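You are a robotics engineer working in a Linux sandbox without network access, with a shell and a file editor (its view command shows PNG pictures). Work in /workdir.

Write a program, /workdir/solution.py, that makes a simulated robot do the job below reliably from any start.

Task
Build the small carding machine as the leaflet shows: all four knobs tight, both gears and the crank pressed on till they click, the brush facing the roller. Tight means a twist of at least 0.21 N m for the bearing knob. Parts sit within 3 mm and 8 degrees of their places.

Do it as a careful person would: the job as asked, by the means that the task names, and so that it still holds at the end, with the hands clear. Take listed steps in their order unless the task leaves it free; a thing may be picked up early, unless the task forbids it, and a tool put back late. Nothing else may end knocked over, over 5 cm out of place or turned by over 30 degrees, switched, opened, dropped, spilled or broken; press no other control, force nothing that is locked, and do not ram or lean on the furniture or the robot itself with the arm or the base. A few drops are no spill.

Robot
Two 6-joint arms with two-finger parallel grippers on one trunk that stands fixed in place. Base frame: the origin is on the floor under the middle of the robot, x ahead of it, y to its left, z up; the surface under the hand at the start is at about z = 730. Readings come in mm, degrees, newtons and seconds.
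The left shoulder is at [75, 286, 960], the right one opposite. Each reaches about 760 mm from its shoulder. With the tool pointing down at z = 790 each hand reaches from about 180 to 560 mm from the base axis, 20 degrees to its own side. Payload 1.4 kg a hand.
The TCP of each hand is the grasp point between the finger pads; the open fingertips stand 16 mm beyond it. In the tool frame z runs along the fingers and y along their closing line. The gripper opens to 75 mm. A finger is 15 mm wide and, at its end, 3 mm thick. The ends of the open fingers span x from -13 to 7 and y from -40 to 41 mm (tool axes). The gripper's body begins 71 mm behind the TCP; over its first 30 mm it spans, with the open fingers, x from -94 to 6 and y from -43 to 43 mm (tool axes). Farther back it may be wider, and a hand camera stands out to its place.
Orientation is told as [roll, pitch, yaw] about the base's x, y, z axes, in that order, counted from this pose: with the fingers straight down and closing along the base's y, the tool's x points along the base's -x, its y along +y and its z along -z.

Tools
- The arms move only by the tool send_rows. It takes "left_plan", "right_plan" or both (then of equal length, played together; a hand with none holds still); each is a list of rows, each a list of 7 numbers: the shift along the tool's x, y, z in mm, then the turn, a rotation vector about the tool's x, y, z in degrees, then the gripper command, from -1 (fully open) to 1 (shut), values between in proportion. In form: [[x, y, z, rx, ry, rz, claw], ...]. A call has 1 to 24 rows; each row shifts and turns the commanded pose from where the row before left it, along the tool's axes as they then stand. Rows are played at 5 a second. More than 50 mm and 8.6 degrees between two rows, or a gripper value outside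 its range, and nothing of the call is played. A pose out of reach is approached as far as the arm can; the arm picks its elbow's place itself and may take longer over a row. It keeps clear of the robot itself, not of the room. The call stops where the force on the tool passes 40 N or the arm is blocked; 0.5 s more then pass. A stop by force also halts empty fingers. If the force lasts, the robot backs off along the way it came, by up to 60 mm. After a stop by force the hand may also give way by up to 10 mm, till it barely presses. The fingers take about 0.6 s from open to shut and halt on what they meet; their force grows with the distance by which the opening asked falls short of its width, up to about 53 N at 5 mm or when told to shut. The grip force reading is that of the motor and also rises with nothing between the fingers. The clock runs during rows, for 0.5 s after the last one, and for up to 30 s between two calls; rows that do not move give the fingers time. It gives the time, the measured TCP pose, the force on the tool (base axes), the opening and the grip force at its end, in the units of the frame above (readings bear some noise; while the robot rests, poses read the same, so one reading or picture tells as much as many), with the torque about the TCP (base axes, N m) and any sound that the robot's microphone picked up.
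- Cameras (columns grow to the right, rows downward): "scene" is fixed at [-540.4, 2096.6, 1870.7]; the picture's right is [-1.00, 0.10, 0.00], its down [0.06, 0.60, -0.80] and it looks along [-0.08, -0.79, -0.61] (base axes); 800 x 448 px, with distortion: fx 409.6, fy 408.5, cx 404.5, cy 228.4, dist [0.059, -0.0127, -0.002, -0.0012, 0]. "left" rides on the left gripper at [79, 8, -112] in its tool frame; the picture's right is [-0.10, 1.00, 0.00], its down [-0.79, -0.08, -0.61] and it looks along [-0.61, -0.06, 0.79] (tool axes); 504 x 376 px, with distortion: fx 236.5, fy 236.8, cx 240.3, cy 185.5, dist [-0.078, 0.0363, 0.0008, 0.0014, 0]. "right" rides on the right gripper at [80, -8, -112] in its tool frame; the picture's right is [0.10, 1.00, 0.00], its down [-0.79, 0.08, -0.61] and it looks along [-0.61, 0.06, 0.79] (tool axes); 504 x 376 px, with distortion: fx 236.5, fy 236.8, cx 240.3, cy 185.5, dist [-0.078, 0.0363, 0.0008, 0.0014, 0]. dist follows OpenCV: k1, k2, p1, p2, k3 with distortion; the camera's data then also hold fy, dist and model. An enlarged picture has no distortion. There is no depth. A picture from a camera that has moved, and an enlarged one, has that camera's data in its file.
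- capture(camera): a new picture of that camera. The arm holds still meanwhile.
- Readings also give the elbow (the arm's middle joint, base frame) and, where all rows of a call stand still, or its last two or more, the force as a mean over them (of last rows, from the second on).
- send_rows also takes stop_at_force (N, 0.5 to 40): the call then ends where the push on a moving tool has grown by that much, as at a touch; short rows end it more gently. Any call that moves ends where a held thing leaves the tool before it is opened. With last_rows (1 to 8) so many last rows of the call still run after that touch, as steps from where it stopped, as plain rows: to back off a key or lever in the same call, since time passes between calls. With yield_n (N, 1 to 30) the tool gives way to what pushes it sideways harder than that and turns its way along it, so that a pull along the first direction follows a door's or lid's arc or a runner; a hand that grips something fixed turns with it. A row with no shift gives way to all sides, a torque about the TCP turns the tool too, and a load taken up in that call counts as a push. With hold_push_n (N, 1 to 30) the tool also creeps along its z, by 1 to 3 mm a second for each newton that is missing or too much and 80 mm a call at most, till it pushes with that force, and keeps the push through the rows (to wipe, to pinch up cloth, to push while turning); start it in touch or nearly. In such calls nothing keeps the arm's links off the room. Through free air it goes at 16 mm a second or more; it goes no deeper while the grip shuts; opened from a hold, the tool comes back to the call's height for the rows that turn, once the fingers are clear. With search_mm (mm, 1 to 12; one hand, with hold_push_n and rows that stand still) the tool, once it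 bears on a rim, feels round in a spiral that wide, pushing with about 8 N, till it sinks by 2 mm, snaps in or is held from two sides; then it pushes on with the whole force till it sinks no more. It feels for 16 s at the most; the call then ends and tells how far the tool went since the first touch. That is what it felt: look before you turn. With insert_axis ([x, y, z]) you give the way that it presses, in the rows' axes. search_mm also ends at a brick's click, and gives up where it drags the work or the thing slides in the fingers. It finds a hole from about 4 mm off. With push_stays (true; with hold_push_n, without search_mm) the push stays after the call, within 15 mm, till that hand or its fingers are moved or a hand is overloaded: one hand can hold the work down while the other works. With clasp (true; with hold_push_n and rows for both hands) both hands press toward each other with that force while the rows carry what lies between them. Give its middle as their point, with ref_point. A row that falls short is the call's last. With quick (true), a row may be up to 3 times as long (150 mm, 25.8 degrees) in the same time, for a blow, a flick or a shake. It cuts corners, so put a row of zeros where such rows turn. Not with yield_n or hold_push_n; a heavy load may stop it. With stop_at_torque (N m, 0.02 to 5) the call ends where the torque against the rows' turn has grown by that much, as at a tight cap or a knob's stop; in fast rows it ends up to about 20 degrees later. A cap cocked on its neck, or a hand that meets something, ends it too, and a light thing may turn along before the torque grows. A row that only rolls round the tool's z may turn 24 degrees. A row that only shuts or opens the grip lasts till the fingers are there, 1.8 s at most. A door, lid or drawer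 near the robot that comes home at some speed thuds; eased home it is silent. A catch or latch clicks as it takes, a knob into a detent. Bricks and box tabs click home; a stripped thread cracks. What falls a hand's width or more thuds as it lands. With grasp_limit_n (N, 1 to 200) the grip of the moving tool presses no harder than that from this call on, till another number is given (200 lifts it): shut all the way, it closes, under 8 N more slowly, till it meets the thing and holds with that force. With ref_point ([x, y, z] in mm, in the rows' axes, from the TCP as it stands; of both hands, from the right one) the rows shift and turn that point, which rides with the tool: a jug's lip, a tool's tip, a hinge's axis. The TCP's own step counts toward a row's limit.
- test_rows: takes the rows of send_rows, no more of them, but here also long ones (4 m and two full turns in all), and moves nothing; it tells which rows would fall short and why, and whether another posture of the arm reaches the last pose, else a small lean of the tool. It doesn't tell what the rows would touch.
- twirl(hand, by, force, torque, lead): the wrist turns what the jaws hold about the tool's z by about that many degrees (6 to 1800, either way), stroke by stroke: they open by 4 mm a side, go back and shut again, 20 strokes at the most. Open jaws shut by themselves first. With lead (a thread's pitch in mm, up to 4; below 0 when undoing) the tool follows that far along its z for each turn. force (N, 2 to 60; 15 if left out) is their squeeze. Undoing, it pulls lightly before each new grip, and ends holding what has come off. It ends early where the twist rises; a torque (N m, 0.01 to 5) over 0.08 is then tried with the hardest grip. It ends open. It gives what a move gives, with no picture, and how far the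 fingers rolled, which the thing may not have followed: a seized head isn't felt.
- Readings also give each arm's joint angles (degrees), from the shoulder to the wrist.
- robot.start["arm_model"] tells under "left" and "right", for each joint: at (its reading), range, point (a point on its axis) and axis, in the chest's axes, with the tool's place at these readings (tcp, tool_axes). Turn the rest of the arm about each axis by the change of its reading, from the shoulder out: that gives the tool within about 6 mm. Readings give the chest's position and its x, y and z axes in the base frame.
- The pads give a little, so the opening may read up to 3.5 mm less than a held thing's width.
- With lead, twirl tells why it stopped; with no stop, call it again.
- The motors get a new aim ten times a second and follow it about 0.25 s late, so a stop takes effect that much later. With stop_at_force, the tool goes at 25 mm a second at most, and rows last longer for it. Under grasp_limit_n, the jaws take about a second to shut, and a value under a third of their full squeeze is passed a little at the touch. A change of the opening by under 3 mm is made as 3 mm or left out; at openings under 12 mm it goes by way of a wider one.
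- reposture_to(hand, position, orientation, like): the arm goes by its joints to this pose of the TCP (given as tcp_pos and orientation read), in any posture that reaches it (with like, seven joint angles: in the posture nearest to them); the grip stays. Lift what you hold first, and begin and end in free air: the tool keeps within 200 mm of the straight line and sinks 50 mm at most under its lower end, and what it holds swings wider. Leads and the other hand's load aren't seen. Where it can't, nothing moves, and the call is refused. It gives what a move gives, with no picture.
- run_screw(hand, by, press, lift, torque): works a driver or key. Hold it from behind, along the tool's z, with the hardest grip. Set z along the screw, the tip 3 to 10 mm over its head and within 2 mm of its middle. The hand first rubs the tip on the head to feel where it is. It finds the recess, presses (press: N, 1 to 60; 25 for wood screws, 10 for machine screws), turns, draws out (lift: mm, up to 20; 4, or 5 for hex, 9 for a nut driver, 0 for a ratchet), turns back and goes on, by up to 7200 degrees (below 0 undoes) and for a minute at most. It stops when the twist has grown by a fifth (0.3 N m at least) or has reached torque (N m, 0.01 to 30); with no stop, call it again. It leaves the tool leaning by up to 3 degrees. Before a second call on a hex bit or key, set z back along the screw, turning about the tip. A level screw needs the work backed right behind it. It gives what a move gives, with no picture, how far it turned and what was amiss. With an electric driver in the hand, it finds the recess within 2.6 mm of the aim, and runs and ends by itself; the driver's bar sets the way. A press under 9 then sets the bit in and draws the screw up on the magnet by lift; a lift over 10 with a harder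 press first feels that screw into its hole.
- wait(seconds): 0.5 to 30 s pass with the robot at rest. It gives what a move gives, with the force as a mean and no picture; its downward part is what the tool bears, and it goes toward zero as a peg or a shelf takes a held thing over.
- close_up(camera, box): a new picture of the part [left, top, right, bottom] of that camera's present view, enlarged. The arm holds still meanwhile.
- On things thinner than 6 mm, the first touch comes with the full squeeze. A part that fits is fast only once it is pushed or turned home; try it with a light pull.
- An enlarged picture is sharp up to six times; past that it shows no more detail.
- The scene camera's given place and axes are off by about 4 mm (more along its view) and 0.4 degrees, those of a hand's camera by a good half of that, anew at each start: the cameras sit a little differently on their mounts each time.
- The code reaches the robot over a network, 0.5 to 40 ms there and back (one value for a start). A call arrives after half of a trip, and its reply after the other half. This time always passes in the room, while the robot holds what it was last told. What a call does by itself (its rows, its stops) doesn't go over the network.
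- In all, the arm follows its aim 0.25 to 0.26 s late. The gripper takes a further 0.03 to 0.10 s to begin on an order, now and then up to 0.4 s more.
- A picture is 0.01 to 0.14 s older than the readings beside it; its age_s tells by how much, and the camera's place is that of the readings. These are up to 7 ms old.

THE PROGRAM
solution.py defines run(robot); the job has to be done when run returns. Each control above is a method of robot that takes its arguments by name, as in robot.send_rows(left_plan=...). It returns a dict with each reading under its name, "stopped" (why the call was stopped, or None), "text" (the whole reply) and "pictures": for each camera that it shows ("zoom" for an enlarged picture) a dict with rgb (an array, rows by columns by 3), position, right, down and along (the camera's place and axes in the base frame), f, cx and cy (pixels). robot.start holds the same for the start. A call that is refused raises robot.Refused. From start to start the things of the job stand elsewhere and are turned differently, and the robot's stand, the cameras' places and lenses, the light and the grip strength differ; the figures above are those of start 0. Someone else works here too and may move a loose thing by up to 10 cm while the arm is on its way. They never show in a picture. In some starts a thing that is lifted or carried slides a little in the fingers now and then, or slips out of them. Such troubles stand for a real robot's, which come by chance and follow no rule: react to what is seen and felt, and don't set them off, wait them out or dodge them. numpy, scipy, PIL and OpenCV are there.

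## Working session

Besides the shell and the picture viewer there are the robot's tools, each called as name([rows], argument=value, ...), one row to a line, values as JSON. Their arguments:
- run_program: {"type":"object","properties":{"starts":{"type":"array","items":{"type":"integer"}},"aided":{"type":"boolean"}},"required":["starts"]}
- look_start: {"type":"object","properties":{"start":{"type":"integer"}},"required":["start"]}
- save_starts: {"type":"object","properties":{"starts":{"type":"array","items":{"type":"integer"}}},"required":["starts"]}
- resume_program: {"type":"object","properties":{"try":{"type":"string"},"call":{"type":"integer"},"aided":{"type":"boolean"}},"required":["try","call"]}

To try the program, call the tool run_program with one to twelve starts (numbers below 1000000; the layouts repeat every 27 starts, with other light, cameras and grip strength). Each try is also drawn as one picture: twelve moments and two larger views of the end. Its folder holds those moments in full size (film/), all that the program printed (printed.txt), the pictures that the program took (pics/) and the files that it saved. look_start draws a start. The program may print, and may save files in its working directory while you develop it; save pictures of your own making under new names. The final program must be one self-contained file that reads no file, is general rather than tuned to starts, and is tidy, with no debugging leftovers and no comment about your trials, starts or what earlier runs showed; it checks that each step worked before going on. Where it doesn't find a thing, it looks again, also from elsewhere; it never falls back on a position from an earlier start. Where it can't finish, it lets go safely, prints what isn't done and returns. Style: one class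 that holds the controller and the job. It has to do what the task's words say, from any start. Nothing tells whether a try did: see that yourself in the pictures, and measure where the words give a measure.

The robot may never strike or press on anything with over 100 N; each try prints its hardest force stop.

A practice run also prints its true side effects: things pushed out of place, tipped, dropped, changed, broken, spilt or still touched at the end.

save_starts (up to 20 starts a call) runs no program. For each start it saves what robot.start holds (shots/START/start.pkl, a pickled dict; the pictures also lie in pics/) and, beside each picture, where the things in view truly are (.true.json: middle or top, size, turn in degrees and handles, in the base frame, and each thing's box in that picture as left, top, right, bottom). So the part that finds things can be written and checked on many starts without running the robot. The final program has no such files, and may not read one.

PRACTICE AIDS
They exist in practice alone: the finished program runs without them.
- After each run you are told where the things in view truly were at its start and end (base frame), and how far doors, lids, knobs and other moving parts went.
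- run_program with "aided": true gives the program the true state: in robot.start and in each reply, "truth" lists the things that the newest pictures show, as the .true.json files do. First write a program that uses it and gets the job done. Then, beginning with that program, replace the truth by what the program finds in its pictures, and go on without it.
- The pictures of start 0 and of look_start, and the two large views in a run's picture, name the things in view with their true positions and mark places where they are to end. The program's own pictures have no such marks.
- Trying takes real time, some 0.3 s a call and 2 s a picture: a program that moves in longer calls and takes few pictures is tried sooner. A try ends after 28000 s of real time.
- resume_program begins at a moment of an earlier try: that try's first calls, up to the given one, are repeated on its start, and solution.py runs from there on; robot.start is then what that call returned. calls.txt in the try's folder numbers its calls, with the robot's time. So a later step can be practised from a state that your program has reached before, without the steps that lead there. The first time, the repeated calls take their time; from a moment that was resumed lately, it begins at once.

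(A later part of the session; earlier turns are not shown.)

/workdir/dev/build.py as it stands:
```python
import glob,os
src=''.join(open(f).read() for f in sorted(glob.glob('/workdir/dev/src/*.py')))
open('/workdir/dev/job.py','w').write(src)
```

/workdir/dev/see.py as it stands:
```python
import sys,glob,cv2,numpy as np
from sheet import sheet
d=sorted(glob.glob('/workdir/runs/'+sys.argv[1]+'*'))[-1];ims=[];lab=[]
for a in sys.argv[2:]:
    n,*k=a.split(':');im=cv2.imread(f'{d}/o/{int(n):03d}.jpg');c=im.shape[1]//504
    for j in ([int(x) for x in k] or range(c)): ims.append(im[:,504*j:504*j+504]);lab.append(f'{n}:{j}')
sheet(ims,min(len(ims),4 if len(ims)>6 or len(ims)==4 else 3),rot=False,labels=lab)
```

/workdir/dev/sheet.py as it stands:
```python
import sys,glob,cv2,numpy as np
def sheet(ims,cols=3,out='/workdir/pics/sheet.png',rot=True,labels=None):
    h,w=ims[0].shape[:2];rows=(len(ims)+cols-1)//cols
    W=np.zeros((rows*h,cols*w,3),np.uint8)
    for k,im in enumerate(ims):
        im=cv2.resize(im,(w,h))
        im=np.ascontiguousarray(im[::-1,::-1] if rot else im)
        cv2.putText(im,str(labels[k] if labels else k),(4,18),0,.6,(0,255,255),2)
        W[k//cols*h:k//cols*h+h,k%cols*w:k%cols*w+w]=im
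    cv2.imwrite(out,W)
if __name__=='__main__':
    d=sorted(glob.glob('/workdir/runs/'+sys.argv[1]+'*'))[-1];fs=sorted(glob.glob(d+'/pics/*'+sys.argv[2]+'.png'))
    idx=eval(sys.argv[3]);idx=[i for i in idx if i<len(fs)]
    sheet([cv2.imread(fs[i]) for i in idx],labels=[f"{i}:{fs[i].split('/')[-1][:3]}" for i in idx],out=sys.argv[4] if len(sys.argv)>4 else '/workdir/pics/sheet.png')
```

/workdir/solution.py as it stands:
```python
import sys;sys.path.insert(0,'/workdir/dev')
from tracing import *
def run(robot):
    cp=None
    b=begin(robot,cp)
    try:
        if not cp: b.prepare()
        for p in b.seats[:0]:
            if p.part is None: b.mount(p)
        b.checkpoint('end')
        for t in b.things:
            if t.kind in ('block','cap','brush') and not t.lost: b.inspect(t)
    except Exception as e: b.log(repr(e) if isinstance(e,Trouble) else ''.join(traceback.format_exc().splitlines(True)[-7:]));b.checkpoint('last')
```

```bash
cd /workdir; for s in 0 2 15 17 20 6; do echo == $s; grep -A1 "guises" runs/050_start$s/log.txt | grep -v "^--" | sed -E 's/^ *[0-9]+ +[0-9]+ +//' | paste - - | sed -E 's/guises //; s/find [a-z]+ True//' | grep -v chute| cut -c1-150; grep "False" runs/050_start$s/log.txt | cut -c1-60; done
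```

```text
== 0
block 34.9(-0.3) 16.5(6.5) *67.4(27.0) 24.8(11.2)	 0.93 [607.0 329.0 748.9] up [-0.0 -0.0 1.0]
block 10.9(-3.2) -4.0(-10.0) *12.6(-4.5) 7.5(0.0)	 0.83 [635.0 432.1 737.4] up [-0.0 -0.9 -0.4]
cap *45.9(3.5) 14.0(-0.8) 33.3(-6.6) 13.4(-1.9)	 0.94 [501.8 -372.0 743.5] up [-0.0 -0.0 1.0]
cap *26.9(4.1) 8.1(-0.5) 18.2(-2.9) 6.9(-0.7)	 0.92 [504.4 -476.6 741.8] up [0.0 -0.3 1.0]
block *88.7(46.7) 49.8(23.5) 35.1(-1.3) 28.4(16.2)	 0.86 [605.8 328.8 750.0] up [-0.0 0.0 1.0]
block *51.3(25.3) 14.5(1.9) 20.3(-7.5) 20.3(9.8)	 0.92 [620.2 430.8 739.1] up [0.0 1.0 -0.2]
cap *39.1(0.7) -2.8(-4.8) 28.1(-11.0) -0.3(-3.9)	 0.90 [501.7 -372.2 743.6] up [-0.0 0.0 1.0]
cap *45.5(10.1) 9.5(-0.4) 9.9(-9.2) 6.1(-4.6)	 0.93 [504.3 -476.3 741.8] up [0.0 -0.3 1.0]
  20    26  find knob False 0.00 [540.0 -30.0 755.6] up [0.0
  36    74  find knob False 0.10 [540.0 -30.0 755.6] up [0.0
== 2
block 29.8(0.0) 15.6(8.6) *46.6(21.0) 12.5(5.5)	 0.89 [547.2 328.7 745.2] up [-0.0 -0.0 1.0]
block *23.7(8.9) 9.0(0.8) 7.0(-2.8) 8.7(0.5)	 0.80 [457.1 425.3 743.0] up [0.0 1.0 0.0]
cap *40.1(1.1) 16.5(-1.1) 26.2(-5.3) 8.6(-2.3)	 0.96 [633.0 -417.7 743.6] up [-0.0 0.0 1.0]
cap *23.1(5.6) 11.2(4.7) 17.6(-1.4) 8.8(0.0)	 0.80 [475.7 -492.9 740.7] up [-0.1 -1.0 0.0]
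block *88.8(48.5) 31.6(17.1) 34.7(-0.6) 30.7(18.0)	 0.95 [544.9 327.7 749.0] up [-0.0 0.0 1.0]
block *70.8(40.1) 29.3(15.5) 17.4(-8.2) 17.2(6.0)	 0.94 [458.1 427.1 739.4] up [0.0 1.0 -0.0]
cap *34.9(7.6) 9.7(-0.4) 25.7(0.3) 12.8(3.9)	 0.79 [633.1 -417.0 743.1] up [-0.0 -0.0 1.0]
cap *41.8(19.8) 15.6(15.5) 21.7(2.5) 2.3(0.7)	 0.67 [475.7 -493.6 740.0] up [-0.1 -1.0 -0.0]
== 15
block -3.2(-6.7) *-1.3(-2.6) -1.4(0.0) -2.1(-2.6)	 0.45 [333.7 23.8 744.1] up [-1.0 0.0 -0.2]
cap *46.4(1.0) 5.3(-4.2) 32.9(-10.3) 3.4(-4.6)	 0.97 [545.1 -387.9 743.1] up [-0.0 -0.0 1.0]
cap *27.6(9.7) 14.1(2.8) 13.3(-2.4) 12.1(0.5)	 0.87 [580.1 -488.2 739.0] up [0.0 -1.0 -0.0]
block 51.8(-0.1) 32.9(18.5) *92.9(47.5) 33.5(17.5)	 0.75 [545.1 327.9 749.7] up [-0.0 -0.0 1.0]
block *90.5(58.3) 22.9(20.4) 2.8(-1.9) 23.3(21.3)	 0.77 [545.0 327.8 750.1] up [-0.0 0.0 1.0]
block *158.4(87.1) 57.4(38.5) 60.4(-2.2) 59.3(34.8)	 0.74 [544.9 375.9 750.1] up [-0.0 0.0 1.0]
cap *38.4(7.9) 4.4(-0.9) 21.8(-6.5) 8.0(2.3)	 0.80 [545.0 -388.2 743.7] up [0.0 -0.0 1.0]
cap *40.8(18.9) 8.3(9.6) 21.4(2.3) -0.7(0.4)	 0.74 [579.8 -488.0 739.5] up [0.0 -1.0 -0.0]
  20    26  find block False 0.53 [540.0 -30.0 741.7] up [0.
  48   108  find block False 0.29 [335.1 23.8 743.8] up [-1.
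  52   114  find block False 0.29 [335.1 23.8 743.9] up [-1.
  68   137   find block False 0.38 [335.1 23.8 743.8] up [-1
  84   165   find block False 0.24 [335.1 23.8 743.8] up [-1
== 17
block *44.9(21.1) 16.1(9.8) 14.0(0.0) 9.3(3.5)	 0.74 [545.0 376.3 750.5] up [-0.0 -0.1 1.0]
block *30.7(11.9) 7.0(0.0) 13.5(-3.7) 10.9(2.5)	 0.95 [633.3 438.1 742.1] up [0.1 1.0 0.3]
cap *40.1(18.1) 9.2(1.1) 16.1(-3.6) 21.8(11.8)	 0.89 [594.2 -482.0 738.6] up [-0.0 -1.0 -0.0]
cap *32.9(1.9) 7.0(-3.2) 17.4(-7.5) 2.4(-2.7)	 0.88 [539.2 -360.4 743.2] up [-0.0 0.0 1.0]
block *87.4(47.9) 18.7(11.9) 37.9(-0.8) 24.9(19.1)	 0.85 [544.7 376.0 750.9] up [-0.0 -0.0 1.0]
block *46.8(21.1) 8.2(-2.1) 13.3(-9.5) 16.5(6.2)	 0.78 [634.5 436.5 739.9] up [0.1 1.0 0.0]
cap *60.9(28.9) 6.3(0.3) 21.3(-6.2) 20.4(16.1)	 0.94 [594.1 -481.9 739.0] up [-0.0 -1.0 0.0]
cap *42.2(1.5) -3.2(-8.1) 17.4(-10.2) 4.4(-3.6)	 0.96 [538.9 -360.2 743.5] up [0.0 0.0 1.0]
== 20
block *65.2(20.4) 29.4(9.2) 37.6(0.0) 21.6(6.8)	 0.96 [545.1 327.7 749.4] up [-0.0 -0.0 1.0]
block 34.7(0.0) 22.6(7.6) *50.2(15.8) 18.5(4.3)	 0.94 [612.7 408.1 749.5] up [0.0 -0.0 1.0]
cap *25.3(0.0) 8.3(-1.9) 23.4(-3.5) 9.6(-1.6)	 0.82 [544.1 -388.0 744.2] up [-0.0 -0.1 1.0]
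cap *26.9(10.6) 0.8(-0.0) 14.8(-1.2) 11.3(10.1)	 0.77 [621.0 -486.3 739.5] up [-0.0 -1.0 -0.0]
block *86.3(39.6) 40.8(15.6) 39.5(-0.0) 48.7(24.9)	 0.97 [544.5 327.2 751.0] up [0.0 -0.0 1.0]
block *91.5(48.5) 37.7(14.9) 37.9(0.8) 52.3(30.4)	 0.95 [613.4 407.6 751.1] up [0.0 -0.0 1.0]
cap *31.6(0.3) -0.8(-1.3) 21.5(-4.6) -1.5(-1.7)	 0.86 [544.6 -388.0 744.1] up [-0.0 -0.0 1.0]
cap *38.6(20.6) 2.0(1.0) 14.6(1.1) 11.1(13.3)	 0.63 [621.3 -486.5 739.4] up [-0.0 -1.0 -0.0]
== 6
block 29.3(-0.1) 23.9(13.7) *65.2(30.3) 16.4(6.9)	 0.85 [545.2 327.9 749.2] up [-0.0 -0.0 1.0]
block 23.3(0.3) 16.1(5.9) *51.6(25.2) 20.0(10.3)	 0.92 [484.8 402.0 751.9] up [0.0 -0.0 1.0]
cap *34.1(0.0) 10.0(-1.1) 26.1(-3.3) 3.8(-1.1)	 0.92 [669.2 -387.8 743.2] up [-0.0 0.0 1.0]
cap *14.8(1.2) 6.6(-1.8) 7.4(-4.2) 6.6(-1.2)	 0.92 [478.3 -464.9 744.4] up [-0.0 -0.0 1.0]
block *93.1(45.9) 33.8(16.1) 41.4(-0.1) 51.5(27.7)	 0.97 [544.5 327.1 750.4] up [-0.0 -0.0 1.0]
block *90.1(49.7) 38.5(16.0) 34.2(-0.5) 51.2(30.4)	 0.95 [485.6 402.2 750.9] up [0.0 -0.0 1.0]
cap *44.7(6.9) 3.7(-2.0) 13.6(-0.9) 4.6(-1.8)	 0.95 [669.0 -387.8 743.6] up [-0.0 0.0 1.0]
cap *32.2(2.2) 2.4(-6.2) 16.6(-11.3) 4.9(-4.2)	 0.86 [478.7 -465.4 744.0] up [-0.0 0.0 1.0]
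```

```bash
cd /workdir; python3 dev/see.py 050_start15 1 2 3 4 5 6 7 8
```

```text
(no output)
```

View /workdir/pics/sheet.png

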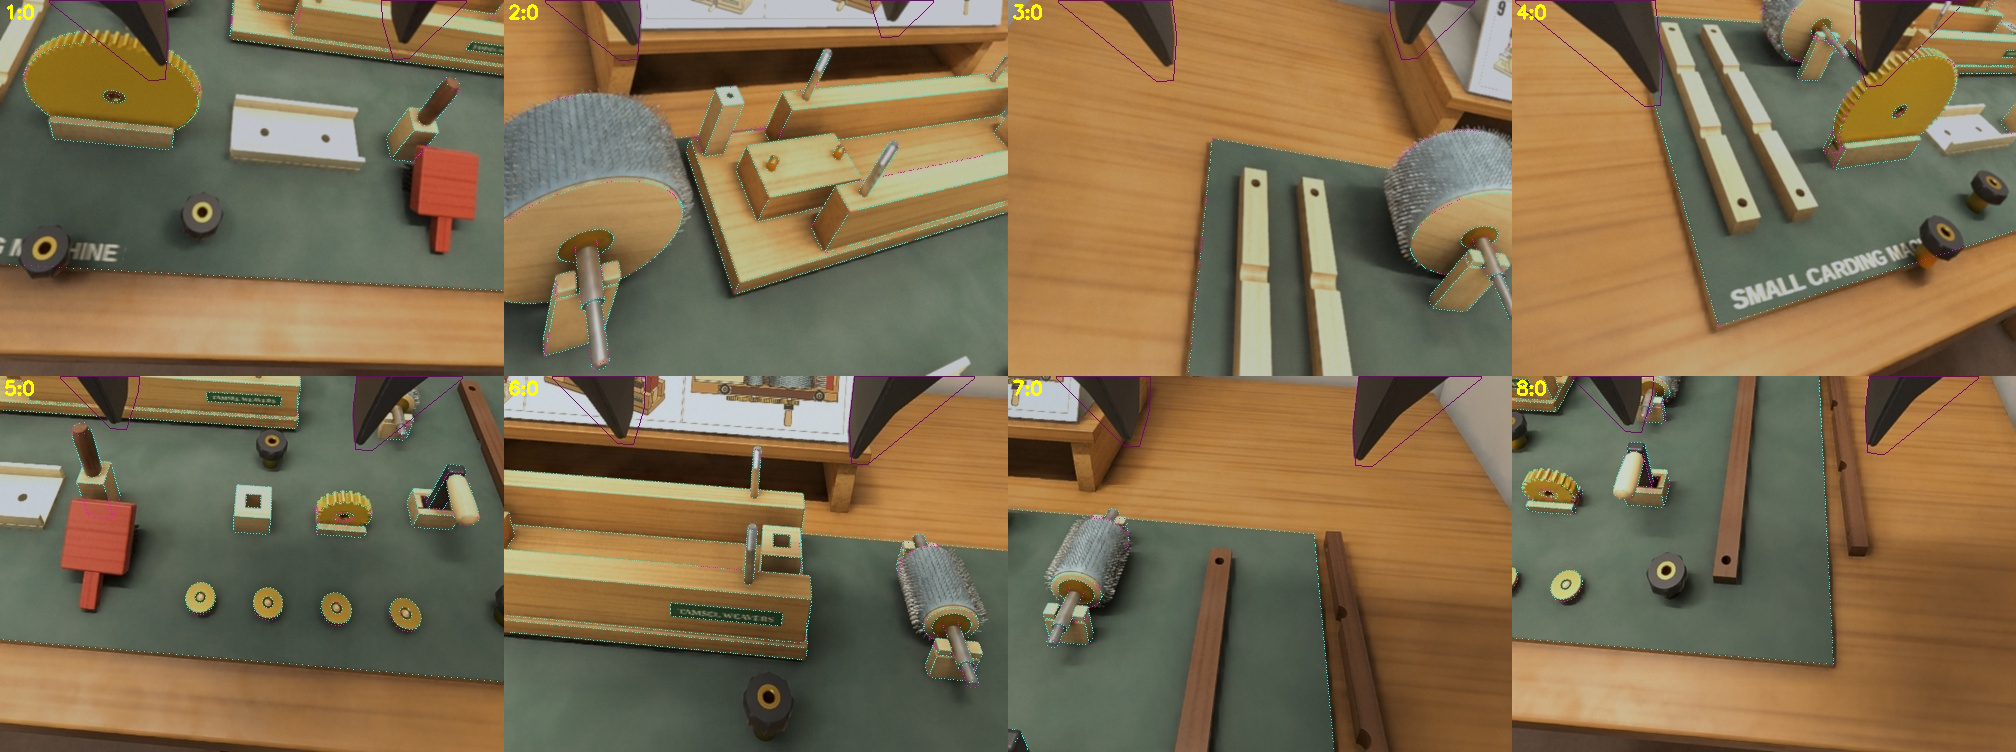

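```bash
cd /workdir; ls; ls dev dev/src; wc -l dev/src/*.py; cat full.sh; cat mk.sh
```

```text
dev
full.sh
kin0.py
mk.sh
pics
runs
shots
solution.py
start0
stitch.py
tab.py
dev:
__pycache__
ba.py
base.py
body.py
build.py
c2.py
c3.py
cams22.pkl
cams_047_start12.pkl
cams_047_start25.pkl
col.py
dbg.py
e1.py
ed.py
feas.py
feas2.py
job.py
kin.py
kinfit.py
kinfit2.py
lg.sh
m1.pkl
m1.py
m2.pkl
m2.py
m3.py
measure.py
o1
o2
see.py
sheet.py
src
src_047
src_048
st
t1.py
t10.py
t11.py
t12.py
t13.py
t14.py
t15.py
t16.py
t2.py
t3.py
t4.py
t5.py
t6.py
t7.py
t8.py
t9.py
tones.pkl
tracing.py
tri.py
truth.py
x1.py

dev/src:
a_geometry.py
b_shapes.py
c_kit.py
c_kit2.py
d_state.py
e_vision.py
f_finding.py
g_motion.py
h_planning.py
i_handling.py
i_screwing.py
i_tpress.py
i_udrag.py
j_job.py
   204 dev/src/a_geometry.py
   172 dev/src/b_shapes.py
   140 dev/src/c_kit.py
   106 dev/src/c_kit2.py
   174 dev/src/d_state.py
   271 dev/src/e_vision.py
   253 dev/src/f_finding.py
   318 dev/src/g_motion.py
   136 dev/src/h_planning.py
   270 dev/src/i_handling.py
    62 dev/src/i_screwing.py
    72 dev/src/i_tpress.py
    85 dev/src/i_udrag.py
   133 dev/src/j_job.py
  2396 total
#!/bin/bash
# whole job, traced; with RUN CP it goes on from a checkpoint
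python3 /workdir/dev/build.py
if [ -z "$1" ]; then CP=None; else CP="'$(ls -d /workdir/runs/$1*|tail -1)/cp_$2.pkl'"; grep "CHECKPOINT ${2//_/ }\$" $(ls -d /workdir/runs/$1*|tail -1)/log.txt|tail -1; ls -d /workdir/runs/$1*|tail -1; fi
cat > /workdir/solution.py <<EOT
import sys;sys.path.insert(0,'/workdir/dev')
from tracing import *
def run(robot):
    cp=$CP
    b=begin(robot,cp)
    if cp: b.prepare=lambda:None
    try: b.build()
    except Exception as e: b.log(''.join(traceback.format_exc().splitlines(True)[-9:]));print('CRASH',repr(e))
    b.checkpoint('last')
EOT
#!/bin/bash
# usage: mk.sh RUN CPNAME LASTSEAT [extra code file]
python3 /workdir/dev/build.py
if [ "$1" = new ]; then CP=None; else CP="'$(ls -d /workdir/runs/$1*|tail -1)/cp_$2.pkl'"; grep "CHECKPOINT ${2//_/ }\$" $(ls -d /workdir/runs/$1*|tail -1)/log.txt; ls -d /workdir/runs/$1*|tail -1; fi
cat > /workdir/solution.py <<EOT
import sys;sys.path.insert(0,'/workdir/dev')
from tracing import *
def run(robot):
    cp=$CP
    b=begin(robot,cp)
    try:
        if not cp: b.prepare()
        for p in b.seats[:$3]:
            if p.part is None: b.mount(p)
        b.checkpoint('end')
$( [ -n "$4" ] && sed 's/^/        /' $4 )
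    except Exception as e: b.log(repr(e) if isinstance(e,Trouble) else ''.join(traceback.format_exc().splitlines(True)[-7:]));b.checkpoint('last')
EOT
```

```bash
cd /workdir; cat dev/src/f_finding.py
```

```text
    # ------------------------------------------------------------ finding

    def surprise(self, view, without=()):
        """On a coarse raster: the depth of what is known, and how much better each stuff explains the colour."""
        tone = tones(cv2.resize(view.rgb, tuple(view.size // 4), interpolation=cv2.INTER_AREA))
        rows, columns = np.indices(tone.shape[:2])
        pixels = np.stack([columns, rows], -1).reshape(-1, 2) * 4 + 1.5
        camera = self.eye(view)
        rays = np.c_[(pixels - view.centre) / view.f, np.ones(len(pixels))] @ camera[:3, :3].T
        depth, expected = (v.reshape(rows.shape) for v in self.first_hits(camera[:3, 3], rays, without=without))
        likely = np.exp(-mismatch(tone[..., None, :], slice(None)) / 2) / STUFF_SPREAD.prod(2)
        likely = likely.transpose(2, 3, 0, 1)
        likely = likely + 0.1 * likely[:, ::-1] + 0.5 * likely[STUFF['any']].max(0) + 0.2
        known = [likely[k].max(0) * cv2.dilate(np.uint8(expected == k), np.ones((3, 3))) for k in np.unique(expected)]
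        ratio = np.clip(np.log(likely / np.max(known, 0)), -3, 3) * self.in_view(view, pixels).reshape(rows.shape)
        ratio = np.where((expected == STUFF['any']) & np.isfinite(depth), np.minimum(ratio, 0), ratio)
        return SimpleNamespace(view=view, camera=camera, rays=rays, depth=depth, ratio=ratio)

    def colour_score(self, model, poses, maps):
        """How well a model's skin at each pose explains colours that nothing known explains; 1 is a full view."""
        skin, score = model.skin, np.zeros(len(poses))
        shaded = (poses[:, 2, :3] @ skin.normal.T < 0.6).astype(int)
        for m in maps:
            relative = inverse(m.camera) @ poses
            middle = carry(relative, [model.centre])[:, 0]
            reach = m.view.size / 2 + (m.view.f * length(model.extent) / np.maximum(middle[:, 2:], 1))
            near = np.flatnonzero((np.abs(self.project(m.view, middle) - m.view.size / 2) < reach).all(1))
            point = carry(relative[near], skin.point)
            cell = np.floor(self.project(m.view, point) / 4).astype(int)
            inside = ((cell >= 0) & (cell < m.view.size // 4)).all(-1) & (point[..., 2] > 20)
            column, row = np.moveaxis(cell * inside[..., None], -1, 0)
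            facing = -(skin.normal @ np.swapaxes(relative[near, :3, :3], 1, 2) * unit(point)).sum(-1)
            shown = inside & (facing > 0) & (point[..., 2] < m.depth[row, column] + 8)
            score[near] += (m.ratio[skin.stuff, shaded[near], row, column] * facing * shown) @ skin.area
        return score / (0.75 * skin.area.sum())

    def heights(self):
        """A function that sets poses down on the bare bench or, where piled, on whatever is known to lie there."""
        bench = self.where(self.bench)
        x, y = grid(np.arange(-260, 400, 5.0), np.arange(-640, 700, 5.0))
        top = carry(bench, [1e5 * Z])[0]
        depth = self.first_hits(top, carry(bench, np.c_[x, y, 0 * x]) - top)[0]
        bare = np.where((np.abs(x) < 165) & (np.abs(y) < 440), 0.0, -9)
        levels = np.stack([bare, np.clip((1 - depth) * 1e5, -9, 140)]).reshape(2, 132, -1)
        levels[1] = cv2.erode(levels[1], np.ones((2, 2)))

        def set_down(model, poses, piled):
            points = carry(inverse(bench) @ poses, model.hull[::len(model.hull) // 120 + 1])
            i, j = np.moveaxis(np.clip(np.rint((points[..., :2] + [260, 640]) / 5), 0, [131, 267]).astype(int), -1, 0)
            return shifted(poses, (levels[piled[:, None], i, j] - points[..., 2]).max(1)[:, None] * Z)
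        return set_down

    def evolve(self, poses, tags, score, jitter, settle, apart):
        """Improve poses by random changes that shrink, keeping several distinct ones alive. Best first."""
        for scale in (1, 1, 0.8, 0.6, 0.45, 0.3, 0.2, 0.12, 0):
            poses = settle(poses, tags)
            merit, kept = score(poses), []
            order = np.argsort(-merit)
            while len(order) and len(kept) < 12 + 40 * scale:
                kept.append(order[0])
                order = order[length(difference(poses[order[:1]], poses[order]) / apart) > 1.1 - 0.6 * scale]
            parents = np.r_[kept, self.random.choice(kept, int(500 * (scale > 0)))].astype(int)
            change = self.random.normal(size=(len(parents), 6)) * jitter * scale * (np.arange(len(parents)) >= len(kept))[:, None]
            poses, tags = nudged(poses[parents], change), tags[parents]
        return poses, merit[kept]

    def candidates(self, model, views, near=None):
        """Poses at which a thing that has come to rest might lie, by its colours, with their scores."""
        maps, set_down = [self.surprise(view) for view in views], self.heights()
        level = self.where(self.bench)[2, 3] + np.sort(model.extent)[0]
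        common = np.bincount(model.skin.stuff, model.skin.area, len(STUFFS)) > 0.25 * model.skin.area.sum()
        seeds, weights = [], []
        for m in maps:
            ahead = np.minimum((level - m.camera[2, 3]) / np.minimum(m.rays[:, 2], -1e-3), m.depth.ravel())
            seeds.append(m.camera[:3, 3] + ahead[:, None] * m.rays)
            weights.append(np.maximum(cv2.blur(m.ratio[common].max((0, 1)), (2, 2)).ravel(), 0) ** 2 * (ahead / m.view.f) ** 2)
        seeds, weights = np.concatenate(seeds), np.concatenate(weights)
        spot = carry(inverse(self.where(self.bench)), seeds)
        weights = weights * (np.abs(spot[:, 0] - 40) < 260) * (np.abs(spot[:, 1]) < 620)
        weights *= 1 if near is None else np.exp(-(length(seeds - near) / 150) ** 2)
        if not weights.any():
            return [], []
        count, hull = 4000, ConvexHull(model.hull)
        corners = model.hull[hull.simplices]
        area = length(np.cross(corners[:, 1] - corners[:, 0], corners[:, 2] - corners[:, 0]))
        down = hull.equations[self.random.choice(len(area), count, p=area / area.sum()), :3]
        R = spin(2, self.random.uniform(0, 360, count)) @ turning(
            unit(np.cross(down, -Z) + 1e-6 * X) * np.degrees(np.arccos(np.clip(-down[:, 2:], -1, 1))))
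        R[::3] = Rotation.random(len(R[::3]), self.random).as_matrix()
        anchors = model.centre + 0.4 * model.extent * self.random.uniform(-1, 1, (count, 3))
        places = seeds[self.random.choice(len(seeds), count, p=weights / weights.sum())]
        poses, centred = pose(places + (R @ (model.centre - anchors)[..., None])[..., 0], R), pose(-model.centre)
        size = length(model.extent)
        tilt, yaw = np.minimum(12, 300 / size), np.minimum(25, 700 / size)
        found, merit = self.evolve(
            poses, (self.random.uniform(size=count) < 0.25).astype(int),
            lambda T: self.colour_score(model, T @ centred, maps) - 0.004 * (T[:, 2, 3] - level),
            np.array([3 + size / 12] * 3 + [tilt, tilt, yaw]),
            lambda T, piled: set_down(model, T @ centred, piled) @ inverse(centred), np.array([8 + size / 6] * 3 + [70] * 3))
        return found @ centred, merit

    def try_pose(self, thing, T, views, doubt):
        """Fit a thing to views from a guess. Gives the evidence for it, its support and the state reached."""
        before = self.snapshot()
        self.believe(thing, thing.parent, inverse(self.where(thing.parent)) @ T, doubt)
        thing.support = thing.evidence = 0.0
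        self.match(views, self.with_riders(thing))
        trial = SimpleNamespace(evidence=thing.evidence + self.notch_evidence(thing, self.where(thing), views),
                                support=thing.support, pose=self.where(thing), state=self.snapshot())
        self.restore(before)
        return trial

    def notch_evidence(self, thing, T, views):
        """How far the places where a bar at pose T has its notches look unlike the wood on either side of them."""
        notches, total = thing.model.notches, 0.0
        for view in views if notches else ():
            camera = self.eye(view)
            points = carry(T, notches.point + np.array([0, -13, 13])[:, None, None] * Y)
            rays, seen = points - camera[:3, 3], carry(inverse(camera), points)
            pixels = self.project(view, seen)
            free = self.first_hits(camera[:3, 3], rays.reshape(-1, 3), without=[thing])[0].reshape(3, -1) > 1
            shown = (free & self.in_view(view, pixels)).all(0)
            facing = -(notches.normal @ T[:3, :3].T * unit(rays[0])).sum(1)
            tone = tones(cv2.remap(view.rgb, np.float32(pixels), None, cv2.INTER_LINEAR))
            contrast = length((tone[1:] - tone[0]) * [1, 1.5, 1.5]).min(0)
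            weight = np.clip(facing * view.f / np.maximum(seen[0, :, 2], 1) - 0.25, 0, 1) * shown
            total += weight @ (np.minimum(contrast / 0.15, 1) - 0.35)
        return total

    def best_guise(self, thing, trial, views):
        """The best of a fit and of the fits of the thing's other guises at the same place; upright wins a tie."""
        centre = pose(thing.model.centre)
        others = [self.try_pose(thing, trial.pose @ centre @ pose(R=R) @ inverse(centre), views, [1.5, 1.5, 1, 3, 3, 1])
                  for R in thing.model.guises[1:]]
        return max([trial] + others, key=lambda t: t.evidence + 0.5 * t.pose[2, 2])

    def find(self, thing, views, near=None):
        """Search kept views for a loose thing: by its colours, where it was last, and where a hand left it."""
        model, tried, trials = thing.model, [], []
        guesses = [] if thing.lost else [(self.where(thing), 0.3)]
        if thing.left_at:
            guesses.append((self.where(thing.left_at[0]) @ thing.left_at[1], 0.3))
        thing.lost, thing.parent = True, self.bench
        poses, scores = self.candidates(model, views, near)
        for T, score in zip(poses, scores):
            if score > max(0.15, 0.4 * scores[0]) and len(tried) < 5 and all(
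                    distance(model, carry(inverse(other) @ T, model.hull)).max() > 7 for other in tried):
                tried.append(T)
                guesses.append((T, score))
        for T, score in guesses:
            trial = self.try_pose(thing, T, views, [4, 4, 1.5, 7, 7, min(10, 400 / length(model.extent))])
            trials += [(trial.evidence + 3 * score, trial)] if trial.support > FOUND else []
        thing.lost = not trials
        if trials:
            best = self.best_guise(thing, max(trials, key=lambda item: item[0])[1], views)
            self.restore(best.state)
            self.loosen(thing, [1, 1, 0.5, 1, 1, 0.5])
            thing.support = best.support
        return not thing.lost

    def find_bench(self, views):
        """Find the board by its colours, then let its edges and those of the things on it set the arms right."""
        maps = [self.surprise(view) for view in views]
        marks = [(MODELS['bench'], np.eye(4), 4)] + [(t.model, t.local, 1) for t in (self.frame, self.named('large gear')[0])]
        x, y, yaw = grid(np.arange(300, 720, 40), np.arange(-320, 400, 40), np.arange(-24, 25, 8))
        poses, _ = self.evolve(pose(np.c_[x, y, 0 * x + BOARD_HEIGHT], spin(2, yaw)), 0 * x,
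                               lambda T: sum(share * self.colour_score(m, T @ local, maps) for m, local, share in marks),
                               np.array([20, 20, 0, 0, 0, 3]), lambda T, _: T, np.array([40] * 3 + [8] * 3))
        start = self.snapshot()
        for T in poses:
            self.bench.local = T
            for thing in self.things:
                thing.lost = False
            if all(self.match([view], self.things)[0] > 0.45 for view in views):
                return True
            self.restore(start)
        for thing in self.things:
            thing.lost = True
        return False

    def find_frame(self):
        """Look at the frame with both cameras and fit it anew, since it may have been moved. Gives the views."""
        frame, views = self.frame, []
        points = carry(self.where(frame), frame.model.centre + (frame.model.extent + [40, 0, 0]) * CUBE * [1, 1, 0.5])
        last, slide = self.where(frame), np.array([1, 1, 0, 0, 0, 0.35])
        for hand in 2 * self.hands_for(points):
            if len(views) < 2:
                self.believe(frame, self.bench, frame.local, 4 * slide)
                with contextlib.suppress(Trouble):
                    views.append(self.look_at(hand, points, (300, 380, 460), self.with_riders(frame), [v.sight for v in views]))
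        if not views:
            raise Trouble('there is no place to see the frame from')
        maps = [self.surprise(view, without=self.with_riders(frame)) for view in views]
        poses, _ = self.evolve(nudged(last, 40 * slide * self.random.normal(size=(600, 6))), np.zeros(600),
                               lambda T: self.colour_score(frame.model, T, maps), 10 * slide, lambda T, _: T,
                               np.array([15] * 3 + [6] * 3))
        trials = [self.try_pose(frame, T, views, 4 * slide + 0.03) for T in [last, self.where(frame), *poses[:4]]]
        self.restore(max(trials, key=lambda trial: trial.evidence).state)
        self.loosen(frame, BUDGE)
        frame.checked = True
        return views

    def hands_for(self, points):
        """The free hands, the one nearest to the points first."""
        return sorted((hand for hand in SIDE if not self.arms[hand].load),
                      key=lambda hand: length(points.mean(0) - SHOULDER * [1, SIDE[hand], 1]))

    def survey(self):
        """Look over the whole bench, each round from other sides, till nothing is missing."""
        x, y = grid([-115, -40, 40, 115], [-135, -45, 45, 135])
        tiles = [(a, side * b) for side in (1, -1) for a, b in ((-90, 130), (130, 130), (130, 390), (-90, 390))]
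        views, sights = [], {tile: [] for tile in tiles}
        for _ in range(3):
            for tile in tiles:
                points = carry(self.where(self.bench), np.c_[x + tile[0], y + tile[1], 0 * x + 10])
                for hand in self.hands_for(points):
                    with contextlib.suppress(Trouble):
                        views.append(self.look_at(hand, points, (330, 400, 480), unlike=sights[tile]))
                        sights[tile].append(views[-1].sight)
                        break
            for thing in self.things:
                if thing.lost:
                    thing.checked = False
                    self.find(thing, views)
            if not any(thing.lost for thing in self.things):
                return

    def inspect(self, thing):
        """Look closely, from two sides, at where a part is thought to lie; then further round that place."""
        cloud = carry(self.where(thing), thing.model.cloud)
        middle, size = cloud.mean(0), length(thing.model.extent)
        ground = np.r_[middle[:2], self.where(self.bench)[2, 3] + 15] + 130 * CUBE * [1, 1, 0]
        views = []
        for points, ranges in ((np.r_[cloud, middle + 30 * CUBE], size + np.array([150, 200, 270])), (ground, (330, 400))):
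            for _ in range(2):
                hand = self.hands_for(points)[0]
                views.append(self.look_at(hand, points, ranges, [thing], [view.sight for view in views]))
            if self.find(thing, views, middle):
                thing.checked = points is not ground
                return
        self.survey()
        if thing.lost:
            raise Trouble(f'the {thing.kind} is not to be seen')

    def make_sure(self, thing):
        """Inspect a part till it has been seen from close by."""
        for _ in range(3):
            if not thing.checked and not isinstance(thing.parent, str):
                self.inspect(thing)

    def named(self, kind):
        return [thing for thing in self.things if thing.kind == kind]
```

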